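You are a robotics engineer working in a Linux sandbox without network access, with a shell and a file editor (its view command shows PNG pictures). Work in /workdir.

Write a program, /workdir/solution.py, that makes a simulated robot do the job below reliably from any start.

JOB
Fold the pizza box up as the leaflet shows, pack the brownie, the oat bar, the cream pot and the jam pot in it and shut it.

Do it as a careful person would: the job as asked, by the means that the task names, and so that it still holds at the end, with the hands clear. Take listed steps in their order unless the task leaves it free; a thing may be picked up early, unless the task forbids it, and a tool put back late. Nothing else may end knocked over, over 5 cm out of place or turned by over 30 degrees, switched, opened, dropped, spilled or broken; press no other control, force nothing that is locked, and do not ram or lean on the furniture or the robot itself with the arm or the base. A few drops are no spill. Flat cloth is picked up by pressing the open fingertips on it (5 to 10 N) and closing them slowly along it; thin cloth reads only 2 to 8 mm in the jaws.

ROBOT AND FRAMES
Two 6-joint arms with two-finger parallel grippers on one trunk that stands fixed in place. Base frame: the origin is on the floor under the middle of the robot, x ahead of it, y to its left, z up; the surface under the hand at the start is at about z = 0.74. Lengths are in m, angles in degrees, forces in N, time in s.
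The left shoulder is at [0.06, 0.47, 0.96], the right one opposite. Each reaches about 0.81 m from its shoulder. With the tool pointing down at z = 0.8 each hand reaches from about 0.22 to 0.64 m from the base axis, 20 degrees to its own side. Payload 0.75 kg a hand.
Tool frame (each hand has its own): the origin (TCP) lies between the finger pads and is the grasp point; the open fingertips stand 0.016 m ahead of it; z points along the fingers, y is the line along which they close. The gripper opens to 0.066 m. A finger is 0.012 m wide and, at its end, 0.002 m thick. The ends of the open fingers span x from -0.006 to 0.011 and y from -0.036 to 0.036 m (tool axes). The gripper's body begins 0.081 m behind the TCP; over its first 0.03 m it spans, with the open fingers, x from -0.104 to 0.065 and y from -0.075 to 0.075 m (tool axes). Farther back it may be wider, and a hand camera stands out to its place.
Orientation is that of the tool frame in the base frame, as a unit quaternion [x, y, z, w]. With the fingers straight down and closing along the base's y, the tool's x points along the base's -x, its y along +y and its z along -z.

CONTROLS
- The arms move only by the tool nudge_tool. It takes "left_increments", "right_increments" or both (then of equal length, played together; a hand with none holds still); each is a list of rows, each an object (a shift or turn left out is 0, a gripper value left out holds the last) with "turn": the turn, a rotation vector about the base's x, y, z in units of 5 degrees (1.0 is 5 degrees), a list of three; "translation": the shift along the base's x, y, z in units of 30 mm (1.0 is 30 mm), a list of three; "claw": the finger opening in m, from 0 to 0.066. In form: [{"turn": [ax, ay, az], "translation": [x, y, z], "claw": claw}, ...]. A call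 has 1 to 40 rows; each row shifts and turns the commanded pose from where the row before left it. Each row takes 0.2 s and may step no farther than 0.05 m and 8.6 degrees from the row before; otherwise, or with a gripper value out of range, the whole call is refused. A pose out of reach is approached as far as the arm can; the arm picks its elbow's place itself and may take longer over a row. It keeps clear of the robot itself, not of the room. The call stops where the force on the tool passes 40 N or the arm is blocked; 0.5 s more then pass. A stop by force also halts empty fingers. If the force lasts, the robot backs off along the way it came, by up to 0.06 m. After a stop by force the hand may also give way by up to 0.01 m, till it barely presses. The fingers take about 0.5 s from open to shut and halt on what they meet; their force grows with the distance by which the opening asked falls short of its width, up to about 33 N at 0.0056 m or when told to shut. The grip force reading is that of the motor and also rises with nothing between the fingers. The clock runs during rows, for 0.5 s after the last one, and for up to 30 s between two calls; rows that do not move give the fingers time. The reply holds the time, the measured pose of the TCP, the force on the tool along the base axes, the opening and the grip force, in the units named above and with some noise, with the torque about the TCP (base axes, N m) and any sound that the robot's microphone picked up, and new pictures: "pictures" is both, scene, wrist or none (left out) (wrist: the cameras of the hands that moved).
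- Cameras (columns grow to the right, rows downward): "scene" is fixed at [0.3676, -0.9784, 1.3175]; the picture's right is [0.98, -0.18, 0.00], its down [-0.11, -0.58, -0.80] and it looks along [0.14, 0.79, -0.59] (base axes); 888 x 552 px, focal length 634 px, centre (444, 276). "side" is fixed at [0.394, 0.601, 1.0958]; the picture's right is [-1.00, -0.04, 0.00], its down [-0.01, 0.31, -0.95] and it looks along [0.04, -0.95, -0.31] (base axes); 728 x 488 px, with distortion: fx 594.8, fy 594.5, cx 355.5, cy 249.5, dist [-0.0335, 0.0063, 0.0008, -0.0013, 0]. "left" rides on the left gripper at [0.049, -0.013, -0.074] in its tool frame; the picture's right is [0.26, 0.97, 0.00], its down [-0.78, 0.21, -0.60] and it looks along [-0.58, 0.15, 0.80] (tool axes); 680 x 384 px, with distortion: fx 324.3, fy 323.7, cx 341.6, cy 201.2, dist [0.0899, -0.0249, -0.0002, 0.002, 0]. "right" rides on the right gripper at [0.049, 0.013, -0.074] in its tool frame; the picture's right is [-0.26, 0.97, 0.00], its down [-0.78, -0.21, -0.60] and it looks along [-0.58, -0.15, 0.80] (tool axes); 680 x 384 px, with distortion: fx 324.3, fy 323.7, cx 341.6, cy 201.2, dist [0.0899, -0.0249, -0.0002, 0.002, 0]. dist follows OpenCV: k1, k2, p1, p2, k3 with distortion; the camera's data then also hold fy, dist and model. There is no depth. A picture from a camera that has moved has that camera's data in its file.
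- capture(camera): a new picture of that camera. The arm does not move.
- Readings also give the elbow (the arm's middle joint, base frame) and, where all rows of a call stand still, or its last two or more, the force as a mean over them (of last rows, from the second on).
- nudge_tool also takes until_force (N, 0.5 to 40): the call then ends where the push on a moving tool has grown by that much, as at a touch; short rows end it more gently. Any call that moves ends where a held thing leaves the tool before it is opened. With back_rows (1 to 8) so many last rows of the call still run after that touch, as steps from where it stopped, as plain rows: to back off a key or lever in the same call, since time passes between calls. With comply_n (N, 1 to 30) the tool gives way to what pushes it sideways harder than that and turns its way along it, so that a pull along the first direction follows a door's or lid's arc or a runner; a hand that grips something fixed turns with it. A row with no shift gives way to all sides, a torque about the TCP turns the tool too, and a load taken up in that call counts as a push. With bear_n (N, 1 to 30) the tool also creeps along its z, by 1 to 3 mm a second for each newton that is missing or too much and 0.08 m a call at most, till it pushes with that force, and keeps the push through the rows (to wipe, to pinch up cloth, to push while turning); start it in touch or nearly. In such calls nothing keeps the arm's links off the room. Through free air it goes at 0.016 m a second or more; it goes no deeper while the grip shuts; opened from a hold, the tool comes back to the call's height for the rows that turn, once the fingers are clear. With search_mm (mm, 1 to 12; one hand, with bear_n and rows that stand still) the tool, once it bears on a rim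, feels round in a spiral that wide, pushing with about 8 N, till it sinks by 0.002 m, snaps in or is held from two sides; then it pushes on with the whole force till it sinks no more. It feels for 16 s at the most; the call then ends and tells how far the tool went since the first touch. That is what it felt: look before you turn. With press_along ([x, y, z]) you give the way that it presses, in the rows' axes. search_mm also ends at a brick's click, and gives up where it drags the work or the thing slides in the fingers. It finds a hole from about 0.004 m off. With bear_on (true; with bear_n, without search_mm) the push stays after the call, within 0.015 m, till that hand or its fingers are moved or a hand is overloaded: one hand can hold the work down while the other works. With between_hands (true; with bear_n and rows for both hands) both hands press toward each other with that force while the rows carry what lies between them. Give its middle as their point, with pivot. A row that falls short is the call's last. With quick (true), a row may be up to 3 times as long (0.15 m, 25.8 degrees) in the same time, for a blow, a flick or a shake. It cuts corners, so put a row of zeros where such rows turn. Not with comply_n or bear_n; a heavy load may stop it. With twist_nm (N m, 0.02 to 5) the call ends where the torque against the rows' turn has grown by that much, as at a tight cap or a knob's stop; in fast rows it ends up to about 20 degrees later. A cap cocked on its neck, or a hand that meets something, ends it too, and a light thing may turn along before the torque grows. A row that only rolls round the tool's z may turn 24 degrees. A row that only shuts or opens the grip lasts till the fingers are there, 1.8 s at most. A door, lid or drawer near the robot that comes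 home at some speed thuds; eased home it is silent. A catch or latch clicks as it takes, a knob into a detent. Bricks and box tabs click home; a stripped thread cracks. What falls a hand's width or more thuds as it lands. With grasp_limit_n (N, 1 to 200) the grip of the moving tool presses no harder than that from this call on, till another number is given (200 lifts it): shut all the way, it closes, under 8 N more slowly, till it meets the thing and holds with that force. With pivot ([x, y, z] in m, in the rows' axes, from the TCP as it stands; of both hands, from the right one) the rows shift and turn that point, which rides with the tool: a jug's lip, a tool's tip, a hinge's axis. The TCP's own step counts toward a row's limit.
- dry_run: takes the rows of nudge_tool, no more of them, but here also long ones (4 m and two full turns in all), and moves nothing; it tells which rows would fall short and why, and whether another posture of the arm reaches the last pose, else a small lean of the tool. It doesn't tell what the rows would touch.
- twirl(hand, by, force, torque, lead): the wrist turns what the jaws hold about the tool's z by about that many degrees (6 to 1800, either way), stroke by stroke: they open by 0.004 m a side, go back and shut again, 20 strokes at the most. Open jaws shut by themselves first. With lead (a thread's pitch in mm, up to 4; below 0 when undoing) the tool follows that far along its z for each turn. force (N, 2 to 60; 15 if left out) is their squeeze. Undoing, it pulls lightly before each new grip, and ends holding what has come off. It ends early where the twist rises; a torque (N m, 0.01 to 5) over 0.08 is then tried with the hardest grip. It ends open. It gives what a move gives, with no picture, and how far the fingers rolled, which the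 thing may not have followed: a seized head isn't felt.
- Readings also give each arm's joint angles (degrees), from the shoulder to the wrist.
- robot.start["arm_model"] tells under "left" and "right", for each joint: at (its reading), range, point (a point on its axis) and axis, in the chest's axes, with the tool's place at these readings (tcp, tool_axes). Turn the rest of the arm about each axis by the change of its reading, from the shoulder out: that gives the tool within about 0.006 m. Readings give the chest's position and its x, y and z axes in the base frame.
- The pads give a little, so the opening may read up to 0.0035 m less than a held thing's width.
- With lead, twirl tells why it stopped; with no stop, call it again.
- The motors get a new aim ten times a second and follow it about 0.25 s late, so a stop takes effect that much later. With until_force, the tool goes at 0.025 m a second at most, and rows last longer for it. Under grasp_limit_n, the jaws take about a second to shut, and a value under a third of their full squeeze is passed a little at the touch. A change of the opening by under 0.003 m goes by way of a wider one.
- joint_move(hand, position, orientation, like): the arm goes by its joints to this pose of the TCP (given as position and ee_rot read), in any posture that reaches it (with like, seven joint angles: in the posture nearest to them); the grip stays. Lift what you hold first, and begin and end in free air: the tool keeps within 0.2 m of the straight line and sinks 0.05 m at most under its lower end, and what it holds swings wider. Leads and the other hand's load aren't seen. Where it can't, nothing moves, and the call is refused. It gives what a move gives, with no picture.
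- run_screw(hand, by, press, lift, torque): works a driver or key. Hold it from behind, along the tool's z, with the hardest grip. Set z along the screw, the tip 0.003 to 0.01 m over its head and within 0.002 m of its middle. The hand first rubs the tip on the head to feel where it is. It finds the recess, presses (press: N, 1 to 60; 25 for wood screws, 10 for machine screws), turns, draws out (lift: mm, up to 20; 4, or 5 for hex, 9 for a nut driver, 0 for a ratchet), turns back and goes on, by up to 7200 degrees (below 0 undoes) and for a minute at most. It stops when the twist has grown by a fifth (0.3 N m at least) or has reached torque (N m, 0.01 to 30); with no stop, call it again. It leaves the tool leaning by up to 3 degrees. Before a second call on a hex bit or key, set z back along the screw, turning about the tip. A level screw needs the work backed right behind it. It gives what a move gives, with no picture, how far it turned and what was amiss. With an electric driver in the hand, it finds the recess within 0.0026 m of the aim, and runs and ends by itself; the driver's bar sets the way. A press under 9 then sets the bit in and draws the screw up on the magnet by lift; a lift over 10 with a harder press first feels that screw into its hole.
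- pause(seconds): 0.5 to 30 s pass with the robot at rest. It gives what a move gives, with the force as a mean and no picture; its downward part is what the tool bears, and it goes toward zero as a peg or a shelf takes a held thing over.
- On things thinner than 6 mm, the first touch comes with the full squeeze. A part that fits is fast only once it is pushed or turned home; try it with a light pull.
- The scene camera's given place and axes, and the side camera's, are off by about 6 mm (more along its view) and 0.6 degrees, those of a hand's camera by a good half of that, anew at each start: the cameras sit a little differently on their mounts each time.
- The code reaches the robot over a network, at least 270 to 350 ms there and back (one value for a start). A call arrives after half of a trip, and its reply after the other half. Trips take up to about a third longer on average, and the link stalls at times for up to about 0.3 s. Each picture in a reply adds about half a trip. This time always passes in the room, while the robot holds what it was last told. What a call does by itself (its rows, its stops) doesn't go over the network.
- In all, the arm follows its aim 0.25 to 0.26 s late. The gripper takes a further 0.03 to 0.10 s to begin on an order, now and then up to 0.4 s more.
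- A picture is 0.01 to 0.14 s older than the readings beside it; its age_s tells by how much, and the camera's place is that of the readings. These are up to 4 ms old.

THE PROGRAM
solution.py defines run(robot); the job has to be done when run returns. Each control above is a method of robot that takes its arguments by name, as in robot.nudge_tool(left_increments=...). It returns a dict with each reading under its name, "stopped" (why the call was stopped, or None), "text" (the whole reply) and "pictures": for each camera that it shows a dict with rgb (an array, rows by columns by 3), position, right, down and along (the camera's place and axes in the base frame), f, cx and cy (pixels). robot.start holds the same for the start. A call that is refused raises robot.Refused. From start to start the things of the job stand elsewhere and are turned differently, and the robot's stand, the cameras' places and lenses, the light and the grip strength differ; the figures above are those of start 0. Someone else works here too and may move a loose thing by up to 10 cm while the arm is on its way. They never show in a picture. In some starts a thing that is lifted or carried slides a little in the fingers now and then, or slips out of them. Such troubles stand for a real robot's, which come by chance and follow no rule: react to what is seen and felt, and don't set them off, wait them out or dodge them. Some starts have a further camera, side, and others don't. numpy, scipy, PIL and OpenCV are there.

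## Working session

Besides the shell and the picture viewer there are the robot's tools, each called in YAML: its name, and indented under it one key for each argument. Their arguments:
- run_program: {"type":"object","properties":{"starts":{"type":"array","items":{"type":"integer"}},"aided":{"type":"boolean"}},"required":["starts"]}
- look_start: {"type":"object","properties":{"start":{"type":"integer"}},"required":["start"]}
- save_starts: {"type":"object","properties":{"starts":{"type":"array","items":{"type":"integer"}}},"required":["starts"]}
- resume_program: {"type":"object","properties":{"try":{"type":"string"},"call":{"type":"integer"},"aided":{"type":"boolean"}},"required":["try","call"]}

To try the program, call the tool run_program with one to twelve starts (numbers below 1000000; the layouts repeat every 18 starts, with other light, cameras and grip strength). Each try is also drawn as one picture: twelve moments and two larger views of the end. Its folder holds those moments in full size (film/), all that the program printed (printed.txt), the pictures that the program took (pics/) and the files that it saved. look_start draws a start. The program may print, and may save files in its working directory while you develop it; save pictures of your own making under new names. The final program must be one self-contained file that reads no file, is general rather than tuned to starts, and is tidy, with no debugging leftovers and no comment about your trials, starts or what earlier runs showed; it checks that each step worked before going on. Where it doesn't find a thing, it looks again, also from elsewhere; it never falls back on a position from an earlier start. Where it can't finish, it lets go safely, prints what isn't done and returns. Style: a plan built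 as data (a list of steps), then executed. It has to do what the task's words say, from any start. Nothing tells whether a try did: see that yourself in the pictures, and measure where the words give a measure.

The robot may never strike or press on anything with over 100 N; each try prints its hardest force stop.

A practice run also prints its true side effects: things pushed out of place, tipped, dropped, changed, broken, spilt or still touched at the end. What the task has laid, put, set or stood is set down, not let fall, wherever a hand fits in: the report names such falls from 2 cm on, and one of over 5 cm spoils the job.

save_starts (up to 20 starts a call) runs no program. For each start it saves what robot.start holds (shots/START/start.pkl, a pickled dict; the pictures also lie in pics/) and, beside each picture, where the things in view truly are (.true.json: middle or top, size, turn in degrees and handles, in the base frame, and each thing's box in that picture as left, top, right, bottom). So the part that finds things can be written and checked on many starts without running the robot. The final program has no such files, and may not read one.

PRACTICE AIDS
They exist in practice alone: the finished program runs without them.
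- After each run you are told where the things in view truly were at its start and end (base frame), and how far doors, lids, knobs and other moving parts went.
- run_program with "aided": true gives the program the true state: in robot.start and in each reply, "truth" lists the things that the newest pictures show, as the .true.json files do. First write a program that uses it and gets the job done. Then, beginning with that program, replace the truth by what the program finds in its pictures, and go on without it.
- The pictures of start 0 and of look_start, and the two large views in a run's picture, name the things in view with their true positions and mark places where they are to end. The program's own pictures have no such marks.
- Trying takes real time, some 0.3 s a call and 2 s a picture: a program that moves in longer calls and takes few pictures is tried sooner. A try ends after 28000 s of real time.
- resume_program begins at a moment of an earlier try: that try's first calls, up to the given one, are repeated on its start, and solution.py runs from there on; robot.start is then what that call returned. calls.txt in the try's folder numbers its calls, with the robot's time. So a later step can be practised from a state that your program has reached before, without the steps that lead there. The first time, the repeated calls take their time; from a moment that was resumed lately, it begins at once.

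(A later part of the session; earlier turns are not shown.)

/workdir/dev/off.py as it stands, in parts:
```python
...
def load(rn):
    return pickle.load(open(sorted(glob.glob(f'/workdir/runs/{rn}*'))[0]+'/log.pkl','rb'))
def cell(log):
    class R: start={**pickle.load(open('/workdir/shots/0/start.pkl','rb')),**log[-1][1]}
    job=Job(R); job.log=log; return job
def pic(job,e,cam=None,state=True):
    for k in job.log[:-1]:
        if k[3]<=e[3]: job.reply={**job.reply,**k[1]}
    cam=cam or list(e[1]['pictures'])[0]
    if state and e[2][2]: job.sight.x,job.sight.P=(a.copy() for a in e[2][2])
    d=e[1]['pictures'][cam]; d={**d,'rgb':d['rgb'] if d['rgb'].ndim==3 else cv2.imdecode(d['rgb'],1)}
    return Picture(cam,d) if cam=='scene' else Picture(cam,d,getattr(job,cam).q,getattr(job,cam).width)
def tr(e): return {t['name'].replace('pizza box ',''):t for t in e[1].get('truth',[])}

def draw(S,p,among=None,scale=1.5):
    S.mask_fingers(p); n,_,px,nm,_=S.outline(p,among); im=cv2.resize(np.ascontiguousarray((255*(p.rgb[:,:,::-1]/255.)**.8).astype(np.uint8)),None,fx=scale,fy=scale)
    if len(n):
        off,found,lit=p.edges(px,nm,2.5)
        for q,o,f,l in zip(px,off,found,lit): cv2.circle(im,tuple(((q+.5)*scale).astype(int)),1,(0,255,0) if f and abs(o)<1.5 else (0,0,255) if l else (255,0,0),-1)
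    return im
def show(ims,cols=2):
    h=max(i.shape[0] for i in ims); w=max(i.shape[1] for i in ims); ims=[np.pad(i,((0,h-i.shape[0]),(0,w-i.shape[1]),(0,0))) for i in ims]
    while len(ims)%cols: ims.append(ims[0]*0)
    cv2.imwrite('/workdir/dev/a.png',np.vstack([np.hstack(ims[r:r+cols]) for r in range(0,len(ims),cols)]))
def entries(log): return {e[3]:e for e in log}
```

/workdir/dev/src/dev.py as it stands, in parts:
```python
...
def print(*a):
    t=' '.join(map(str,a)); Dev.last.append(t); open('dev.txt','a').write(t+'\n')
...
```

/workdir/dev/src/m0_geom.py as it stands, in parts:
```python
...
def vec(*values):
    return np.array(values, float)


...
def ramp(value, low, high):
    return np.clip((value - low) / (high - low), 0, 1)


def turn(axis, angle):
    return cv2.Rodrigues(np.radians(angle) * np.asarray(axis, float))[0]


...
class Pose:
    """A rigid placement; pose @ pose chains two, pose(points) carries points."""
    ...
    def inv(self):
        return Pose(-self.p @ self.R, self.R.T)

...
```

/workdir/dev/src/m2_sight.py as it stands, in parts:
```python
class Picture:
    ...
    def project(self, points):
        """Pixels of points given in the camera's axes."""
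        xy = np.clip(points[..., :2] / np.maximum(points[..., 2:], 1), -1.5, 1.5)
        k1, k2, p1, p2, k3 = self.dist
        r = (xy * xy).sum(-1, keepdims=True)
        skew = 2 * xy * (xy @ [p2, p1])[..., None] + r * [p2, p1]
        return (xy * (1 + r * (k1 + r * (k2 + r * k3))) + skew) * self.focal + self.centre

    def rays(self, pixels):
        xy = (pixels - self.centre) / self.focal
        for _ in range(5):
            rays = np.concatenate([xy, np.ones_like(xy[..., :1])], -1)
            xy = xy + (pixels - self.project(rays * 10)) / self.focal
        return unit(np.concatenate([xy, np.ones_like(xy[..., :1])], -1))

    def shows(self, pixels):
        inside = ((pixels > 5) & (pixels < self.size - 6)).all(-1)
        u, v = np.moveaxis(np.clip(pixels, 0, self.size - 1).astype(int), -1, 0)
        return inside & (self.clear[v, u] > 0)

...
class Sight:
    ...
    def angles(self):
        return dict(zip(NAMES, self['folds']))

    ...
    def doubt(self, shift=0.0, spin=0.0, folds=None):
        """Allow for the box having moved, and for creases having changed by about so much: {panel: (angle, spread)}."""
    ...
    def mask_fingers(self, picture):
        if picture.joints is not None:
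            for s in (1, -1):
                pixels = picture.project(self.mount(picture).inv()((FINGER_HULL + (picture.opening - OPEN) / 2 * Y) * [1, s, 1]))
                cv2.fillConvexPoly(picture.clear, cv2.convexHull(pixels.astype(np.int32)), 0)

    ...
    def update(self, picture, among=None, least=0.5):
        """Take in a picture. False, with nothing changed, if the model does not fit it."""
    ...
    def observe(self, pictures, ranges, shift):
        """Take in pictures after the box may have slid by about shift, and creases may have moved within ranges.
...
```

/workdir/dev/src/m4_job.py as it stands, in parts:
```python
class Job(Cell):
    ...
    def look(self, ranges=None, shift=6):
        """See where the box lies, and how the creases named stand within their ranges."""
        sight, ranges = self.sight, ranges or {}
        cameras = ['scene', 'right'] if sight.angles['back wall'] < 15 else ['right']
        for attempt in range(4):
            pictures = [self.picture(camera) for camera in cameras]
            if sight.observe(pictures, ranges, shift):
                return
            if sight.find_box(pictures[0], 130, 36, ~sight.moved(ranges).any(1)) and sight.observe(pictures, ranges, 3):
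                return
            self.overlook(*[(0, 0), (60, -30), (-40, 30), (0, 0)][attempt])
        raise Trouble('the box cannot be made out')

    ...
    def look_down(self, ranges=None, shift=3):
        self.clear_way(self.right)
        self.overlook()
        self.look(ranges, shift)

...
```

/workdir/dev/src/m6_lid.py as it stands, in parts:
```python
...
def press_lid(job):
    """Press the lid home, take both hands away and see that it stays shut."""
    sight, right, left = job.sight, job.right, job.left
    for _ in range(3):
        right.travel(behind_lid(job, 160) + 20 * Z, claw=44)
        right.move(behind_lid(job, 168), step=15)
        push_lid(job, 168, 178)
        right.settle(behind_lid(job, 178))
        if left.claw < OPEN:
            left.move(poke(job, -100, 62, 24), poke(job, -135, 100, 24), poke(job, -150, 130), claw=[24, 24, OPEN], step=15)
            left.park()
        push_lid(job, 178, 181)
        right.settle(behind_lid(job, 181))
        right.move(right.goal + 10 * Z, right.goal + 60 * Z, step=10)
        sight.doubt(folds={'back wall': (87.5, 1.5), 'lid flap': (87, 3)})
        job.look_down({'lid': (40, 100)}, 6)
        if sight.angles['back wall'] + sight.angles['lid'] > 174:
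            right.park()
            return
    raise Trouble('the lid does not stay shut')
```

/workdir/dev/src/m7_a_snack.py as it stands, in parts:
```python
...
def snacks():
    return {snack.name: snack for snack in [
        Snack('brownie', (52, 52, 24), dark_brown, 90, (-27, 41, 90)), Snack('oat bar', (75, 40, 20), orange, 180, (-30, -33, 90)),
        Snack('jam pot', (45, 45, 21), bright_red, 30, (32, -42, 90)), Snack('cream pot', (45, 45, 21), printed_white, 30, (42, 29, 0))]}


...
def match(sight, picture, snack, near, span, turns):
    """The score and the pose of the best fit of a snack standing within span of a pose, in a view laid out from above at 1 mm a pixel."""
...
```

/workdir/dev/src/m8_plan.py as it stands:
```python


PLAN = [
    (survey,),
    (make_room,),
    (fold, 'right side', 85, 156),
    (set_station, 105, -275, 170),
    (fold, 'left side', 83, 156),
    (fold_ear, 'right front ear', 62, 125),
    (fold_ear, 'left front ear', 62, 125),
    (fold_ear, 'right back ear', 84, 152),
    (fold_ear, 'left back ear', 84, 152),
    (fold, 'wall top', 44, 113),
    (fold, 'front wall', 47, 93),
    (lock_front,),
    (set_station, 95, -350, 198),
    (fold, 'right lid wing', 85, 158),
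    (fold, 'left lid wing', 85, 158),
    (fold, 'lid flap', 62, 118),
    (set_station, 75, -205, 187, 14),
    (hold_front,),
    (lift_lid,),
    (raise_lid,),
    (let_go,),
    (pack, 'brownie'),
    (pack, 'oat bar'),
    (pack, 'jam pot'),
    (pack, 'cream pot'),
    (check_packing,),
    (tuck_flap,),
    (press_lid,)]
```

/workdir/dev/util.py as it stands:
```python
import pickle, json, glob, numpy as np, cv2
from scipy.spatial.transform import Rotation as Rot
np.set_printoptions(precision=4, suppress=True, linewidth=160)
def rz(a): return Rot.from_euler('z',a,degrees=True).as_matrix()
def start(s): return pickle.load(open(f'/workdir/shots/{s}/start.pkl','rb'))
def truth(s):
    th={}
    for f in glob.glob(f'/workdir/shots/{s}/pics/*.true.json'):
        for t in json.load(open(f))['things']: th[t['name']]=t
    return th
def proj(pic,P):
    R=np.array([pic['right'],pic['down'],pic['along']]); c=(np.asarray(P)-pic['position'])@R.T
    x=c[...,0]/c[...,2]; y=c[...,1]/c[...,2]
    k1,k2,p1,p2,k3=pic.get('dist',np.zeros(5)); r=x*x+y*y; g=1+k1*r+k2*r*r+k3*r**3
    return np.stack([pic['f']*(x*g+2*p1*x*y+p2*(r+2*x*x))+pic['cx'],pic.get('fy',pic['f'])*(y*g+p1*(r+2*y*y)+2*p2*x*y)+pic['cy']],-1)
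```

```bash
cd /workdir/dev; for s in 0 10 11; do echo == $s; grep -E "spot.* 100 |carry|MARK.*(pack|check)" ../runs/080_start$s/dev.log | cut -c1-130; done | head -120
```

```text
== 0
  spot 625 pack brownie l brownie 100 0.86 [563.  89. 746.] e=[ 6. -1.] eyaw=3 z=757 tilt=0 inbox=[-181. -281.]
  carry 625 left brownie tilt 20 room 31 t=1279
  spot 642 pack brownie l brownie 100 0.68 [376. -51. 741.] e=[1.7 2.1] eyaw=2 z=752 tilt=0 inbox=[  21. -162.]
  spot 647 pack brownie r brownie 100 0.79 [376. -58. 741.] e=[ 1.7 -4.9] eyaw=-0 z=752 tilt=0 inbox=[  21. -154.]
  carry 647 right brownie tilt 0 room 18 t=1319
  spot 663 pack brownie r brownie 100 0.77 [ 443. -251.  744.] e=[ 0.6 -6.3] eyaw=0 z=755 tilt=0 inbox=[-25.  45.]
MARK 663 pack brownie t=1347
  spot 666 pack oat bar l oat bar 100 0.83 [536.  -6. 746.] e=[ 4. -1.] eyaw=1 z=755 tilt=0 inbox=[-144. -189.]
  carry 666 left oat bar tilt 30 room 54 t=1359
  spot 685 pack oat bar l oat bar 100 0.88 [379. -57. 741.] e=[ 4.1 -1.4] eyaw=1 z=750 tilt=0 inbox=[  17. -154.]
  spot 690 pack oat bar r oat bar 100 0.65 [381. -60. 741.] e=[ 6.1 -4.4] eyaw=1 z=750 tilt=0 inbox=[  16. -151.]
  carry 690 right oat bar tilt 0 room 42 t=1403
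  spot 710 pack oat bar r oat bar 100 0.56 [ 440. -171.  744.] e=[ 1.2 -5.5] eyaw=0 z=753 tilt=0 inbox=[-31. -34.]
MARK 710 pack oat bar t=1434
  spot 722 pack jam pot r jam pot 100 0.68 [434.  22. 746.] e=[ 3. -3.] eyaw=12 z=755 tilt=0 inbox=[ -46. -228.]
  carry 722 right jam pot tilt 10 room 48 t=1459
  spot 742 pack jam pot r jam pot 100 1.34 [ 379. -169.  744.] e=[ 2.1 -3.9] eyaw=12 z=753 tilt=0 inbox=[ 29. -44.]
MARK 742 pack jam pot t=1492
  spot 745 pack cream pot l cream pot 100 0.74 [454. 111. 746.] e=[ 5. -3.] eyaw=12 z=755 tilt=0 inbox=[ -75. -314.]
  carry 745 left cream pot tilt 10 room 163 t=1504
  spot 759 pack cream pot l cream pot 100 0.79 [377. -55. 741.] e=[ 2.9 -2.2] eyaw=12 z=750 tilt=0 inbox=[  19. -157.]
  spot 764 pack cream pot r cream pot 100 0.79 [378. -56. 741.] e=[ 3.9 -3.2] eyaw=12 z=750 tilt=0 inbox=[  18. -156.]
  carry 764 right cream pot tilt 0 room 37 t=1540
  spot 780 pack cream pot r cream pot 100 0.76 [ 374. -243.  744.] e=[ 1.9 -3.3] eyaw=12 z=753 tilt=0 inbox=[42. 30.]
MARK 780 pack cream pot t=1568
  spot 783 check r brownie 100 0.78 [ 441. -248.  744.] e=[-1.4 -3.3] eyaw=0 z=755 tilt=0 inbox=[-23.  42.]
  spot 786 check r oat bar 100 0.58 [ 437. -170.  744.] e=[-1.8 -4.5] eyaw=-2 z=753 tilt=0 inbox=[-28. -36.]
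  spot 789 check r jam pot 100 1.36 [ 379. -169.  744.] e=[ 2.1 -3.9] eyaw=12 z=753 tilt=0 inbox=[ 29. -44.]
  spot 792 check r cream pot 100 0.77 [ 374. -244.  744.] e=[ 1.9 -4.3] eyaw=12 z=753 tilt=0 inbox=[43. 31.]
MARK 792 check t=1579
== 10
  spot 589 pack brownie l brownie 100 0.73 [469. 220. 745.] e=[-1.  7.] eyaw=0 z=757 tilt=0 inbox=[-115. -413.]
  carry 589 left brownie tilt 10 room 72 t=1233
  spot 606 pack brownie l brownie 100 0.63 [379. -54. 740.] e=[4.6 7.2] eyaw=2 z=752 tilt=0 inbox=[  10. -153.]
  spot 611 pack brownie r brownie 100 0.72 [377. -62. 740.] e=[ 2.6 -0.8] eyaw=-0 z=752 tilt=0 inbox=[  12. -144.]
  carry 611 right brownie tilt 0 room 7 t=1274
  spot 625 pack brownie r brownie 100 0.79 [ 437. -232.  743.] e=[2.8 3.6] eyaw=0 z=755 tilt=0 inbox=[-27.  33.]
MARK 625 pack brownie t=1300
  spot 628 pack oat bar l oat bar 100 0.53 [556. 181. 745.] e=[2. 7.] eyaw=2 z=755 tilt=0 inbox=[-197. -362.]
  carry 628 left oat bar tilt 10 room 63 t=1312
  spot 647 pack oat bar l oat bar 100 0.69 [379. -52. 740.] e=[4.6 5.5] eyaw=1 z=750 tilt=0 inbox=[   9. -153.]
  spot 652 pack oat bar r oat bar 100 0.55 [382. -58. 740.] e=[ 7.6 -0.5] eyaw=-1 z=750 tilt=0 inbox=[   6. -150.]
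  carry 652 right oat bar tilt 0 room 44 t=1357
  spot 671 pack oat bar r oat bar 100 0.47 [ 432. -169.  743.] e=[ 3.1 -2.1] eyaw=1 z=753 tilt=0 inbox=[-30. -34.]
MARK 671 pack oat bar t=1388
  spot 674 pack jam pot l jam pot 100 1.34 [513.  81. 745.] e=[3. 4.] eyaw=-7 z=755 tilt=0 inbox=[-142. -272.]
  carry 674 left jam pot tilt 10 room 146 t=1401
  spot 692 pack jam pot l jam pot 100 1.42 [378. -57. 740.] e=[4.1 3.2] eyaw=-8 z=750 tilt=0 inbox=[   9. -153.]
  spot 697 pack jam pot r jam pot 100 1.43 [378. -60. 740.] e=[4.1 0.2] eyaw=-8 z=750 tilt=0 inbox=[   9. -150.]
  carry 697 right jam pot tilt 0 room 30 t=1443
  spot 714 pack jam pot r jam pot 100 1.41 [ 371. -170.  743.] e=[4.6 0.6] eyaw=-9 z=754 tilt=0 inbox=[ 31. -41.]
MARK 714 pack jam pot t=1472
  spot 725 pack cream pot l cream pot 100 0.71 [430. 115. 745.] e=[3. 3.] eyaw=-7 z=755 tilt=0 inbox=[ -64. -317.]
  carry 725 left cream pot tilt 10 room 214 t=1499
  spot 741 pack cream pot l cream pot 100 0.80 [378. -57. 740.] e=[5.6 2.5] eyaw=-6 z=750 tilt=0 inbox=[  10. -152.]
  spot 746 pack cream pot r cream pot 100 0.78 [377. -60. 740.] e=[ 4.6 -0.5] eyaw=-6 z=750 tilt=0 inbox=[  11. -149.]
  carry 746 right cream pot tilt 0 room 29 t=1539
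  spot 764 pack cream pot r cream pot 100 0.74 [ 369. -241.  743.] e=[4.6 0.5] eyaw=-6 z=753 tilt=0 inbox=[42. 28.]
MARK 764 pack cream pot t=1570
  spot 767 check r brownie 100 0.71 [ 435. -233.  743.] e=[0.8 2.6] eyaw=4 z=755 tilt=0 inbox=[-24.  30.]
  spot 770 check r oat bar 100 0.41 [ 431. -167.  743.] e=[ 2.1 -0.1] eyaw=-1 z=753 tilt=0 inbox=[-30. -37.]
  spot 773 check r jam pot 100 1.14 [ 369. -171.  743.] e=[ 2.6 -0.4] eyaw=-9 z=753 tilt=0 inbox=[ 33. -40.]
  spot 776 check r cream pot 100 0.77 [ 368. -241.  743.] e=[3.6 0.5] eyaw=-6 z=753 tilt=0 inbox=[43. 28.]
MARK 776 check t=1582
== 11
  spot 634 pack brownie l brownie 100 0.88 [474.  72. 745.] e=[-1.  4.] eyaw=-1 z=757 tilt=0 inbox=[-100. -270.]
  carry 634 left brownie tilt 10 room 42 t=1292
  spot 654 pack brownie l brownie 100 0.69 [320. -50. 740.] e=[-1.2  5.8] eyaw=-1 z=752 tilt=0 inbox=[  67. -167.]
  spot 659 pack brownie r brownie 100 0.85 [319. -58. 740.] e=[-2.2 -2.2] eyaw=-1 z=752 tilt=0 inbox=[  69. -158.]
  carry 659 right brownie tilt 0 room 21 t=1335
  spot 676 pack brownie r brownie 100 0.70 [ 432. -245.  743.] e=[-3.7 -0. ] eyaw=-1 z=755 tilt=0 inbox=[-23.  41.]
MARK 676 pack brownie t=1365
  spot 679 pack oat bar l oat bar 100 0.80 [384.  92. 745.] e=[0. 4.] eyaw=-2 z=755 tilt=0 inbox=[ -13. -300.]
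  carry 679 left oat bar tilt 10 room 67 t=1377
  spot 695 pack oat bar l oat bar 100 0.88 [320. -51. 740.] e=[-0.7  6. ] eyaw=0 z=750 tilt=0 inbox=[  66. -165.]
  spot 700 pack oat bar r oat bar 100 0.62 [321. -58. 740.] e=[ 0.3 -1. ] eyaw=0 z=750 tilt=0 inbox=[  66. -158.]
  carry 700 right oat bar tilt 0 room 49 t=1417
  spot 717 pack oat bar r oat bar 100 0.38 [ 429. -169.  743.] e=[-3.4  2.3] eyaw=1 z=753 tilt=0 inbox=[-28. -36.]
MARK 717 pack oat bar t=1446
  spot 720 pack jam pot l jam pot 100 1.34 [404. 195. 745.] e=[-2.  3.] eyaw=10 z=755 tilt=0 inbox=[ -45. -400.]
  carry 720 left jam pot tilt 10 room 48 t=1459
  spot 736 pack jam pot l jam pot 100 1.42 [320. -57. 740.] e=[0.4 2.4] eyaw=11 z=750 tilt=0 inbox=[  66. -159.]
  spot 741 pack jam pot r jam pot 100 1.43 [319. -59. 740.] e=[-0.6  0.4] eyaw=11 z=750 tilt=0 inbox=[  68. -157.]
  carry 741 right jam pot tilt 0 room 38 t=1499
  spot 758 pack jam pot r jam pot 100 1.43 [ 368. -172.  743.] e=[-1.1  0.2] eyaw=12 z=753 tilt=0 inbox=[ 32. -39.]
MARK 758 pack jam pot t=1528
  spot 761 pack cream pot l cream pot 100 0.74 [492. 178. 745.] e=[-3.  2.] eyaw=10 z=755 tilt=0 inbox=[-131. -373.]
  carry 761 left cream pot tilt 10 room 246 t=1539
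  spot 779 pack cream pot l cream pot 100 0.78 [323. -58. 740.] e=[-0.4  2.7] eyaw=10 z=750 tilt=0 inbox=[  64. -157.]
  spot 784 pack cream pot r cream pot 100 0.80 [322. -60. 740.] e=[-1.4  0.7] eyaw=10 z=750 tilt=0 inbox=[  65. -155.]
  carry 784 right cream pot tilt 0 room 36 t=1582
  spot 802 pack cream pot r cream pot 100 0.72 [ 365. -241.  743.] e=[-1.1  0.2] eyaw=11 z=753 tilt=0 inbox=[43. 29.]
MARK 802 pack cream pot t=1612
  spot 805 check r brownie 100 0.77 [ 431. -246.  743.] e=[-4.7 -1. ] eyaw=-1 z=755 tilt=0 inbox=[-22.  42.]
  spot 808 check r oat bar 100 0.45 [ 430. -173.  743.] e=[-2.4 -1.7] eyaw=1 z=753 tilt=0 inbox=[-29. -31.]
  spot 811 check r jam pot 100 1.09 [ 367. -173.  743.] e=[-2.1 -0.8] eyaw=12 z=753 tilt=0 inbox=[ 33. -38.]
  spot 814 check r cream pot 100 0.79 [ 365. -243.  743.] e=[-1.1 -1.8] eyaw=11 z=753 tilt=0 inbox=[43. 31.]
MARK 814 check t=1624
```

```bash
cd /workdir/dev; grep -h "spot.* 220 " ../runs/080_start*/dev.log | sed 's/ inbox.*//; s/ z=.*//' | sed -E 's/^  spot [0-9]+ pack [a-z ]+ ([lr]) /\1 /' | sed 's/ 220//' | sort | cut -c1-62 | paste - - - ; cat t22.py; python v.py 080_11 2 680 717:r 808:r 700:r 679:l
```

```text
l brownie 0.00 None 	l brownie 0.00 None 	l brownie 0.01 None 
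l brownie 0.01 None 	l brownie 0.02 None 	l brownie 0.02 None 
l brownie 0.03 None 	l brownie 0.04 None 	l brownie 0.04 None 
l brownie 0.06 None 	l brownie 0.94 [468. 216. 745.] e=[-2.  3.] eyaw=0	l brownie 0.98 [561.  90. 746.] e=[4. 0.] eyaw=-1
l brownie 0.99 [469.  73. 745.] e=[-6.  5.] eyaw=-1	l cream pot 0.23 None 	l cream pot 0.26 None 
l cream pot 0.30 None 	l cream pot 0.43 [454. 111. 746.] e=[ 5. -2.] eyaw=12	l cream pot 0.62 [422. 153. 746.] e=[-1.  2.] eyaw=-12
l cream pot 0.63 [453. 216. 745.] e=[ 1. -3.] eyaw=-7	l cream pot 0.71 [493. 179. 745.] e=[-2.  3.] eyaw=10	l jam pot 0.00 None 
l jam pot 0.02 None 	l jam pot 0.03 None 	l jam pot 0.84 [405. 195. 745.] e=[-1.  3.] eyaw=10
l jam pot 1.31 [489. 298. 745.] e=[ 2. -3.] eyaw=-7	l jam pot 1.38 [511.  81. 745.] e=[1. 4.] eyaw=-7	l jam pot 1.41 [450. 238. 746.] e=[0. 1.] eyaw=-12
l oat bar 0.00 None 	l oat bar 0.00 None 	l oat bar 0.00 None 
l oat bar 0.00 None 	l oat bar 0.00 None 	l oat bar 0.00 None 
l oat bar 0.00 None 	l oat bar 0.00 None 	l oat bar 0.01 None 
l oat bar 0.07 None 	l oat bar 0.54 [554. 178. 745.] e=[0. 4.] eyaw=0	l oat bar 0.66 [380.  92. 745.] e=[-4.  4.] eyaw=0
l oat bar 0.86 [538.  -1. 746.] e=[ 3. -1.] eyaw=0	r brownie 0.00 None 	r brownie 0.03 None 
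r brownie 0.07 None 	r brownie 0.25 None 	r cream pot 0.39 [430. 112. 745.] e=[3. 0.] eyaw=-7
r jam pot 1.30 [435.  20. 746.] e=[ 4. -5.] eyaw=12	r oat bar 0.00 None 	r oat bar 0.00 None 
r oat bar 0.00 None 	r oat bar 0.00 None 	
from off import *
ims=[]
for a in sys.argv[1:]:
    rn,n=a.split(':'); log=load(rn); E=entries(log); job=cell(log); p=pic(job,E[int(n)]); S=job.sight
    if 'start' in rn and int(n)<30: S.see_fingers(p)
    eye=S.eye(p); ray=eye.R@p.rays(vec(340,110)); at=eye.p+ray*(745-eye.p[2])/ray[2]
    im=np.ascontiguousarray(p.rgb[:,:,::-1]).copy()
    for s in snacks().values():
        pose=spot(S,p,s,vec(*at[:2],S.box.p[2]+3),220)
        if pose is None or s.score<.1: continue
        px=p.project(eye.inv()(pose(np.c_[s.rim(0),np.full(len(s.rim(0)),s.size[2])]))).astype(np.int32)
        cv2.polylines(im,[px],True,(0,255,0),1); cv2.putText(im,f'{s.name[:3]} {s.score:.2f}',tuple(px[0]),0,.5,(255,0,255),2)
    im[p.clear==0]//=2; im[p.clear==0,2]+=60
    cv2.putText(im,a,(4,20),0,.6,(0,0,255),2); ims.append(im)
show(ims,3)
```

View /workdir/dev/a.png

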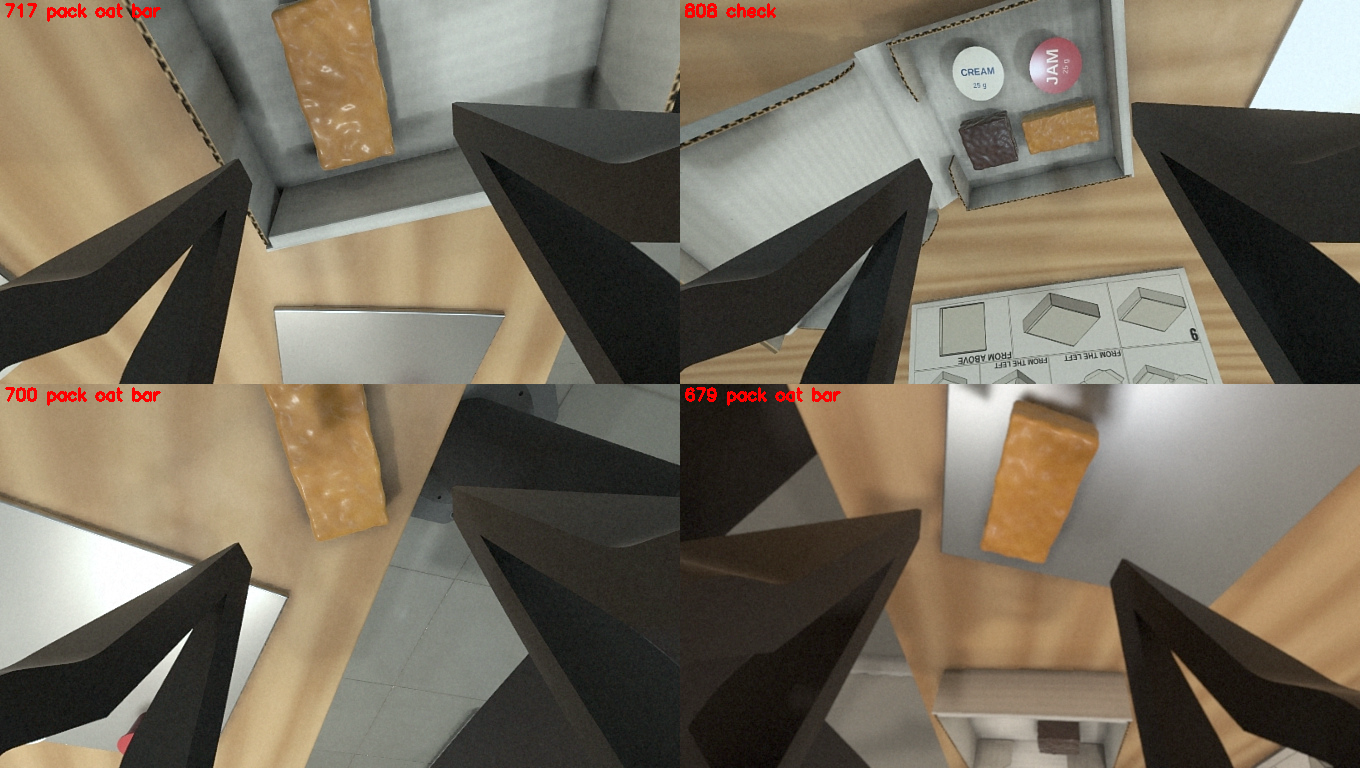

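```bash
cd /workdir/dev; tail -12 ../runs/080_start11/dev.log | cut -c1-220; cat > t29.py <<'E'
from off import *
ims=[]
for rn in sys.argv[1:]:
    log=load(rn); E=entries(log); job=cell(log); S=job.sight
    ns=[k for k,e in E.items() if k>0 and e[0].startswith('press') and e[2][0]=='capture']
    for n in (ns[0],ns[-1]):
        p=pic(job,E[n]); t=tr(E[n])
        S.doubt(folds={'back wall':(87.5,1.5),'lid flap':(87,3),'lid':(92,1)})
        x,P=S.x.copy(),S.P.copy()
        S.doubt(6,1.5); ok=S.update(p,least=.3); print(rn,n,p.camera,ok,S.match,S.shown,{k:v['now'] for k,v in t.items() if k in('lid','back wall')})
        ims.append(draw(S,p,scale=1))
        S.x,S.P=x,P
        print(S.observe([p],{'lid':(40,100)},6),S.angles['lid'],S.scores[1].round())
show(ims,2)
E
python t29.py 080_start0 080_start10 080_start11
```

```text
879 press r p=[  3.7 -18.6 113.5] d=[3.7 1.8 5.5] dr=[ 2.2 -0.3  0.1] F=[-0. -0.  3.] w=43.8 g=0   BW=87 FW=89 IW=84 LBE=89 LFE=90 LW=91 LS=90 lid=95 LF=85 RBE=89 RFE=90 RW=95 RS=90 WT=95 box=[ 403. -201.  741.] -173.0 t
880 press r p=[ -0.1 -24.7  73.3] d=[-0.1  0.4  0.7] dr=[-0.1  0.3 -0.4] F=[-1. -0.  2.] w=43.8 g=0   BW=87 FW=89 IW=84 LBE=89 LFE=90 LW=91 LS=90 lid=95 LF=85 RBE=89 RFE=90 RW=95 RS=90 WT=95 box=[ 403. -201.  741.] -173.
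881 press r p=[ -0.9 -29.1  53.8] d=[-0.9 -1.   1. ] dr=[-0.1  0.  -0. ] F=[-2. -0.  3.] w=43.8 g=0   BW=87 FW=89 IW=84 LBE=89 LFE=90 LW=91 LS=90 lid=95 LF=85 RBE=89 RFE=90 RW=95 RS=90 WT=95 box=[ 403. -201.  741.] -173.
882 press r p=[  1.6 -28.1  51.3] d=[ 1.6 -0.  -1.5] dr=[-0.2 -0.2  0. ] F=[-1. -1.  3.] w=43.8 g=0   BW=87 FW=89 IW=84 LBE=89 LFE=90 LW=91 LS=90 lid=95 LF=85 RBE=89 RFE=90 RW=95 RS=90 WT=95 box=[ 403. -201.  741.] -173.
883 press r p=[ -0.9 -27.8  52.7] d=[-0.9  0.4 -0.1] dr=[0.3 0.2 0.1] F=[ 4.  1. -2.] w=43.8 g=0   BW=87 FW=89 IW=84 LBE=89 LFE=90 LW=91 LS=90 lid=95 LF=85 RBE=89 RFE=90 RW=95 RS=90 WT=95 box=[ 403. -201.  741.] -173.0 t
884 press r p=[  1.4 -27.7  46.2] d=[ 1.4  0.6 -0.6] dr=[-0.   0.1  0.1] F=[0. 0. 2.] w=43.8 g=0   BW=87 FW=89 IW=84 LBE=89 LFE=90 LW=91 LS=90 lid=95 LF=85 RBE=89 RFE=90 RW=95 RS=90 WT=95 box=[ 403. -201.  741.] -173.0 t
885 press r p=[ -0.8 -29.1  46.9] d=[-0.8 -0.8  0.1] dr=[-0.1 -0.3 -0. ] F=[6. 2. 2.] w=43.8 g=0   BW=87 FW=89 IW=84 LBE=89 LFE=90 LW=91 LS=90 lid=95 LF=85 RBE=89 RFE=90 RW=95 RS=90 WT=95 box=[ 403. -201.  741.] -173.0 t
886 press r p=[ -1.2 -29.1 101.5] d=[-0.4 -0.  -5.3] dr=[ 0.3 -0.6 -0.1] F=[-0. -1. -4.] w=43.8 g=0   BW=87 FW=89 IW=84 LBE=89 LFE=90 LW=91 LS=90 lid=95 LF=85 RBE=89 RFE=90 RW=95 RS=90 WT=95 box=[ 403. -201.  741.] -173.
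887 press r p=[ 67.7 -19.1 242.3] d=[-1.8 -0.6  3.3] dr=[-0.5 -2.3  0.3] F=[-2. -2.  2.] w=65.8 g=0   BW=87 FW=89 IW=84 LBE=89 LFE=90 LW=91 LS=90 lid=95 LF=85 RBE=89 RFE=90 RW=95 RS=90 WT=95 box=[ 403. -201.  741.] -173.
  see 888 press  WT=90/95 IW=89/84 lid=72/95 box=[ 405. -202.  187.] e=[ 1.7 -1.1] t=1781
TROUBLE 888 press the lid does not stay shut
END BW=87 FW=89 IW=84 LBE=89 LFE=90 LW=91 LS=90 lid=95 LF=85 RBE=89 RFE=90 RW=95 RS=90 WT=95 box=[ 403. -201.  741.] -173.0 tilt=0
080_start0 847 right True (np.float64(0.6226754649070186), np.int64(115)) 166.7 {'lid': 93.7, 'back wall': 87.1}
True 92.0910137039477 [ -5.  -6.  -6.  -5.  -4.  -3.  -2.   1.   0.   1.   1.   2.   3.   3.   3.   4.   4.   3.   2.  -1.  -6. -12. -10.  -8.  -4.   4.  12.   1.   0.   0.   0.]
080_start0 850 scene True (np.float64(0.8198791872597476), np.int64(164)) 182.09999999999997 {'back wall': 87.1, 'lid': 93.7}
True 90.0 [-25. -25. -24. -24. -24. -23. -24. -24. -24. -24. -24. -23. -23. -22. -22. -21. -21. -21. -20. -19. -16. -15. -14.   3.  -9.  16.   4.   0.   0.   0.   0.]
080_start10 821 right True (np.float64(0.920863309352518), np.int64(128)) 139.0 {'lid': 93.5, 'back wall': 87.1}
True 90.7200008116312 [-5. -5. -4. -2. -1.  0.  1.  1.  1.  2.  4.  4.  5.  6.  6.  6.  7.  5.  1. -3. -7. -5. -2.  3. 11. 15.  0.  0.  0.  0.  0.]
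080_start10 839 scene True (np.float64(0.6986215538847118), np.int64(157)) 159.59999999999997 {'lid': 94.0, 'back wall': 87.2}
True 92.0 [-16. -20. -21. -20. -21. -21. -21. -20. -20. -19. -19. -20. -20. -20. -20. -20. -20. -20. -19. -19. -18. -13.  -3.  -8.   1.   0.   2.   0.   0.  -0.  -0.]
080_start11 866 right True (np.float64(0.9603960396039604), np.int64(97)) 101.0 {'lid': 94.9}
True 91.38414450737908 [-6. -5. -5. -5. -4. -3. -3.  0.  0.  1.  3.  5.  5.  6.  6.  7.  7.  7.  4.  1. -2. -5. -3.  1.  7. 13. -0. -0. -0. -0. -0.]
080_start11 889 scene True (np.float64(0.5940892641737033), np.int64(109)) 165.79999999999998 {'lid': 94.9}
True 96.1688447738322 [-15. -15. -16. -20. -20. -20. -21. -21. -21. -21. -20. -20. -20. -20. -20. -20. -20. -20. -20. -20. -15.  -4. -11. -15.  -3.  -5.  -0.  -0.   0.  -0.  -0.]
```

View /workdir/dev/a.png

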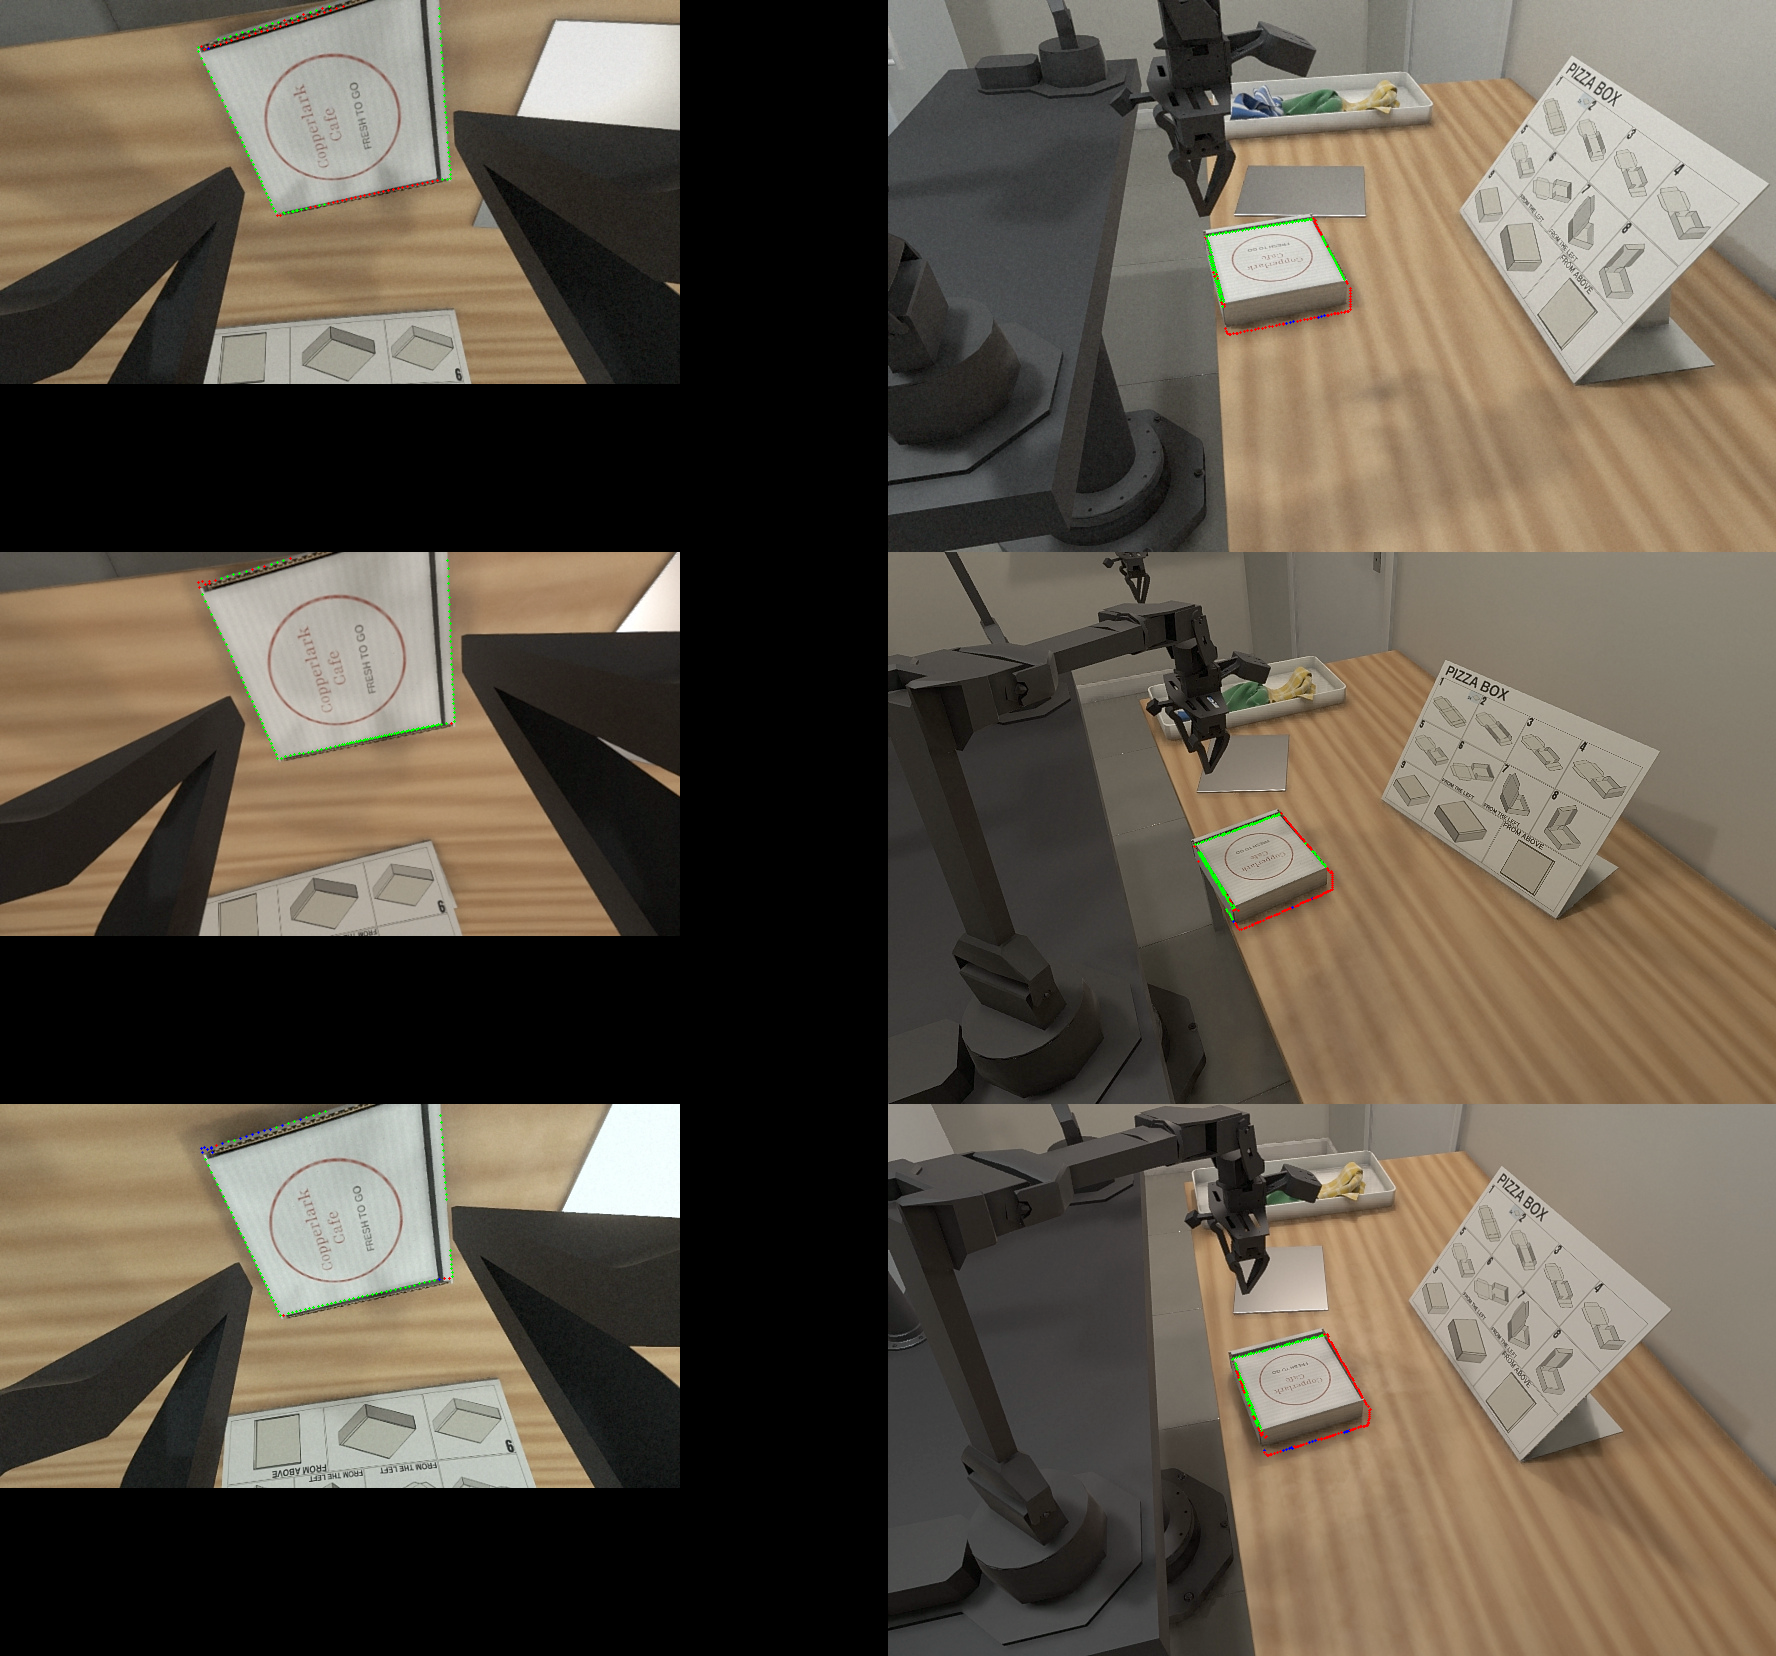

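```bash
cd /workdir/dev; python - <<'E'
s=open('src/m4_job.py').read()
s=s.replace("""        cameras = ['scene', 'right'] if sight.angles['back wall'] < 15 else ['right']
""","""        cameras = ['scene', 'right'] if sight.angles['back wall'] < 15 else ['right', 'scene'] if sight.angles['lid'] > 80 else ['right']
""")
open('src/m4_job.py','w').write(s)
s=open('src/m6_lid.py').read()
s=s.replace("""        sight.doubt(folds={'back wall': (87.5, 1.5), 'lid flap': (87, 3)})
        job.look_down({'lid': (40, 100)}, 6)
""","""        sight.doubt(folds={'back wall': (87.5, 1.5), 'lid': (92, 1), 'lid flap': (87, 3)})
        job.look_down({'lid': (40, 94)}, 6)
""")
open('src/m6_lid.py','w').write(s)
E
grep -n "def make_room" -A6 src/m5_fold.py; sed -n 1,6p src/m8_plan.py
cat > t30.py <<'E'
from off import *
import copy
V={'old':orange,
   'a':lambda l,r,y: ramp(y,0.04,0.16)*ramp(r,-0.05,0.05),
   'b':lambda l,r,y: ramp(cv2.blur(y,(3,3)),0.05,0.15)*ramp(r,-0.08,0.0),
   'c':lambda l,r,y: ramp(cv2.morphologyEx(y,cv2.MORPH_CLOSE,np.ones((7,7))),0.09,0.2)*ramp(r,-0.08,0.0)}
for rn in sys.argv[1:]:
    log=load(rn); E=entries(log); job=cell(log); S=job.sight; sn=job.snacks['oat bar']
    for n,e in E.items():
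        if n<0 or e[2][0]!='capture' or not e[0].startswith(('pack oat','pack brow','check')) or 'scene' in e[1]['pictures']: continue
        t=tr(e).get('oat bar'); p=pic(job,e); S.mask_fingers(p); out=f'{rn[-7:]} {n} {p.camera[0]}'
        if t:
            near=Pose([*(1000*np.array(t['centre'][:2])),1000*t['centre'][2]-10],turn(Z,t['yaw']))
            vis=p.shows(p.project(S.eye(p).inv()(near(np.mgrid[-35:36:7,-18:19:6,20:21].reshape(3,-1).T)))).mean()
            if vis<0.7: continue
            out+=f' vis{vis:.1f}'
            for k,f in V.items():
                sn.colour=f; sc,po=match(S,p,sn,near,12,np.arange(-8,9,2)); out+=f' | {k} {sc:.2f} {(po.p-near.p)[:2].round()}'
        else:
            eye=S.eye(p); ray=eye.R@p.rays(vec(340,110)); at=eye.p+ray*(745-eye.p[2])/ray[2]; out+=' FALSE'
            for k,f in V.items():
                sn.colour=f; sc,po=match(S,p,sn,Pose(at),200,np.arange(0,180,15)); out+=f' | {k} {sc:.2f}'
        print(out)
E
python t30.py 080_start0 080_start10 080_start11 080_start12 080_start13
```

```text
241:def make_room(job):
242-    """If the right side lies too near the robot or the table's edge for the hand, fold up the left side and draw the box away by that."""
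243-    if job.sight.box([136, 0, 0])[0] < max(job.edge - 10, 240):
244-        fold(job, 'left side', 70, 156)
245-        set_station(job, 165, -275, 175)
246-
247-


PLAN = [
    (survey,),
    (make_room,),
    (fold, 'right side', 85, 156),
_start0 623 l vis1.0 | old 0.86 [ 3. -1.] | a 0.92 [ 3. -1.] | b 0.94 [ 3. -1.] | c 0.91 [ 3. -1.]
_start0 647 r vis1.0 | old 0.69 [ 1. -5.] | a 0.72 [ 1. -5.] | b 0.77 [ 1. -5.] | c 0.75 [ 1. -5.]
_start0 666 l vis1.0 | old 0.86 [ 5. -2.] | a 0.91 [ 5. -2.] | b 0.94 [ 5. -2.] | c 0.93 [ 5. -2.]
_start0 685 l vis1.0 | old 0.92 [ 4. -2.] | a 0.96 [ 4. -2.] | b 0.97 [ 4. -2.] | c 0.94 [ 4. -2.]
_start0 688 r vis0.9 | old 0.52 [ 1. -6.] | a 0.67 [ 1. -5.] | b 0.69 [ 1. -6.] | c 0.71 [ 1. -6.]
_start0 690 r vis1.0 | old 0.65 [ 6. -4.] | a 0.72 [ 6. -4.] | b 0.74 [ 6. -4.] | c 0.77 [ 6. -4.]
_start0 710 r vis1.0 | old 0.57 [ 1. -5.] | a 0.70 [ 1. -5.] | b 0.71 [ 1. -5.] | c 0.80 [ 1. -5.]
_start0 782 r vis1.0 | old 0.58 [-2. -5.] | a 0.76 [ 0. -4.] | b 0.78 [ 0. -4.] | c 0.79 [-2. -5.]
_start0 783 r vis1.0 | old 0.57 [ 0. -4.] | a 0.76 [ 0. -4.] | b 0.78 [ 0. -4.] | c 0.79 [ 0. -4.]
_start0 785 r vis1.0 | old 0.58 [ 0. -4.] | a 0.77 [ 0. -4.] | b 0.79 [ 0. -4.] | c 0.79 [ 0. -4.]
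_start0 786 r vis1.0 | old 0.58 [ 1. -4.] | a 0.76 [ 1. -4.] | b 0.78 [ 1. -4.] | c 0.79 [ 1. -4.]
_start0 788 r vis1.0 | old 0.57 [-1. -4.] | a 0.76 [ 0. -4.] | b 0.78 [ 0. -4.] | c 0.78 [-1. -4.]
_start0 789 r vis1.0 | old 0.59 [-2. -4.] | a 0.76 [ 0. -4.] | b 0.78 [-2. -4.] | c 0.79 [-2. -4.]
_start0 791 r vis1.0 | old 0.59 [ 0. -4.] | a 0.77 [ 0. -4.] | b 0.79 [ 0. -4.] | c 0.81 [ 0. -4.]
_start0 792 r vis1.0 | old 0.59 [ 0. -4.] | a 0.77 [ 0. -4.] | b 0.79 [ 0. -4.] | c 0.80 [ 0. -4.]
start10 587 l vis0.9 | old 0.54 [0. 4.] | a 0.62 [0. 4.] | b 0.63 [0. 4.] | c 0.63 [0. 4.]
start10 589 l vis1.0 | old 0.72 [0. 2.] | a 0.77 [0. 2.] | b 0.83 [0. 2.] | c 0.82 [0. 2.]
start10 611 r vis0.7 | old 0.47 [ 0. -4.] | a 0.51 [ 0. -4.] | b 0.55 [ 0. -4.] | c 0.54 [ 0. -4.]
start10 628 l vis1.0 | old 0.52 [2. 7.] | a 0.60 [2. 7.] | b 0.60 [2. 7.] | c 0.67 [2. 7.]
start10 647 l vis1.0 | old 0.70 [5. 6.] | a 0.82 [5. 6.] | b 0.85 [5. 6.] | c 0.89 [5. 6.]
start10 650 r vis0.8 | old 0.41 [ 1. -2.] | a 0.57 [ 1. -2.] | b 0.60 [ 1. -2.] | c 0.62 [ 1. -2.]
start10 652 r vis0.8 | old 0.54 [7. 0.] | a 0.60 [7. 0.] | b 0.62 [7. 0.] | c 0.62 [7. 0.]
start10 671 r vis0.8 | old 0.47 [ 3. -2.] | a 0.59 [ 3. -2.] | b 0.59 [ 3. -2.] | c 0.63 [ 3. -2.]
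start10 766 r vis1.0 | old 0.37 [2. 0.] | a 0.61 [2. 0.] | b 0.61 [2. 0.] | c 0.61 [2. 0.]
start10 767 r vis1.0 | old 0.37 [1. 0.] | a 0.62 [1. 0.] | b 0.62 [1. 0.] | c 0.62 [1. 0.]
start10 769 r vis1.0 | old 0.38 [ 0. -1.] | a 0.61 [2. 0.] | b 0.62 [2. 0.] | c 0.63 [ 0. -1.]
start10 770 r vis1.0 | old 0.38 [2. 0.] | a 0.62 [2. 0.] | b 0.62 [2. 0.] | c 0.64 [2. 0.]
start10 772 r vis1.0 | old 0.37 [2. 0.] | a 0.62 [2. 0.] | b 0.62 [2. 0.] | c 0.63 [2. 0.]
start10 773 r vis1.0 | old 0.40 [2. 0.] | a 0.63 [2. 0.] | b 0.63 [2. 0.] | c 0.65 [2. 0.]
start10 775 r vis1.0 | old 0.38 [2. 0.] | a 0.62 [2. 0.] | b 0.63 [2. 0.] | c 0.62 [2. 0.]
start10 776 r vis1.0 | old 0.37 [2. 0.] | a 0.61 [2. 0.] | b 0.62 [2. 0.] | c 0.62 [2. 0.]
start11 632 l vis1.0 | old 0.65 [-4.  5.] | a 0.87 [-4.  5.] | b 0.88 [-4.  5.] | c 0.88 [-4.  5.]
start11 679 l vis1.0 | old 0.78 [0. 4.] | a 0.83 [0. 4.] | b 0.83 [0. 4.] | c 0.85 [0. 4.]
start11 695 l vis1.0 | old 0.87 [-1.  6.] | a 0.92 [-1.  6.] | b 0.95 [-1.  6.] | c 0.94 [-1.  6.]
start11 700 r vis0.9 | old 0.62 [ 0. -1.] | a 0.71 [ 0. -1.] | b 0.72 [ 0. -1.] | c 0.75 [ 0. -1.]
start11 717 r vis0.9 | old 0.39 [-3. -2.] | a 0.59 [-3. -2.] | b 0.58 [-3. -2.] | c 0.69 [-3. -2.]
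start11 804 r vis1.0 | old 0.47 [-2. -2.] | a 0.68 [-2. -2.] | b 0.70 [-2. -2.] | c 0.73 [-2. -2.]
start11 805 r vis1.0 | old 0.46 [-3. -2.] | a 0.67 [-3. -2.] | b 0.68 [-3. -2.] | c 0.70 [-3. -2.]
start11 807 r vis1.0 | old 0.47 [-2. -1.] | a 0.68 [-2. -1.] | b 0.70 [-2. -1.] | c 0.70 [-2. -1.]
start11 808 r vis1.0 | old 0.46 [-2. -1.] | a 0.66 [-2. -1.] | b 0.68 [-2. -1.] | c 0.70 [-2. -1.]
start11 810 r vis1.0 | old 0.47 [-3. -2.] | a 0.69 [-3. -2.] | b 0.71 [-3. -2.] | c 0.72 [-3. -2.]
start11 811 r vis1.0 | old 0.45 [-3. -1.] | a 0.67 [-3. -1.] | b 0.69 [-3. -1.] | c 0.70 [-3. -1.]
start11 813 r vis1.0 | old 0.46 [-3. -2.] | a 0.67 [-3. -2.] | b 0.69 [-3. -2.] | c 0.71 [-3. -2.]
start11 814 r vis1.0 | old 0.47 [-2. -2.] | a 0.68 [-2. -2.] | b 0.70 [-2. -2.] | c 0.71 [-2. -2.]
start13 602 r vis0.8 | old 0.61 [ 1. -8.] | a 0.65 [ 1. -7.] | b 0.70 [ 1. -7.] | c 0.69 [ 1. -8.]
```

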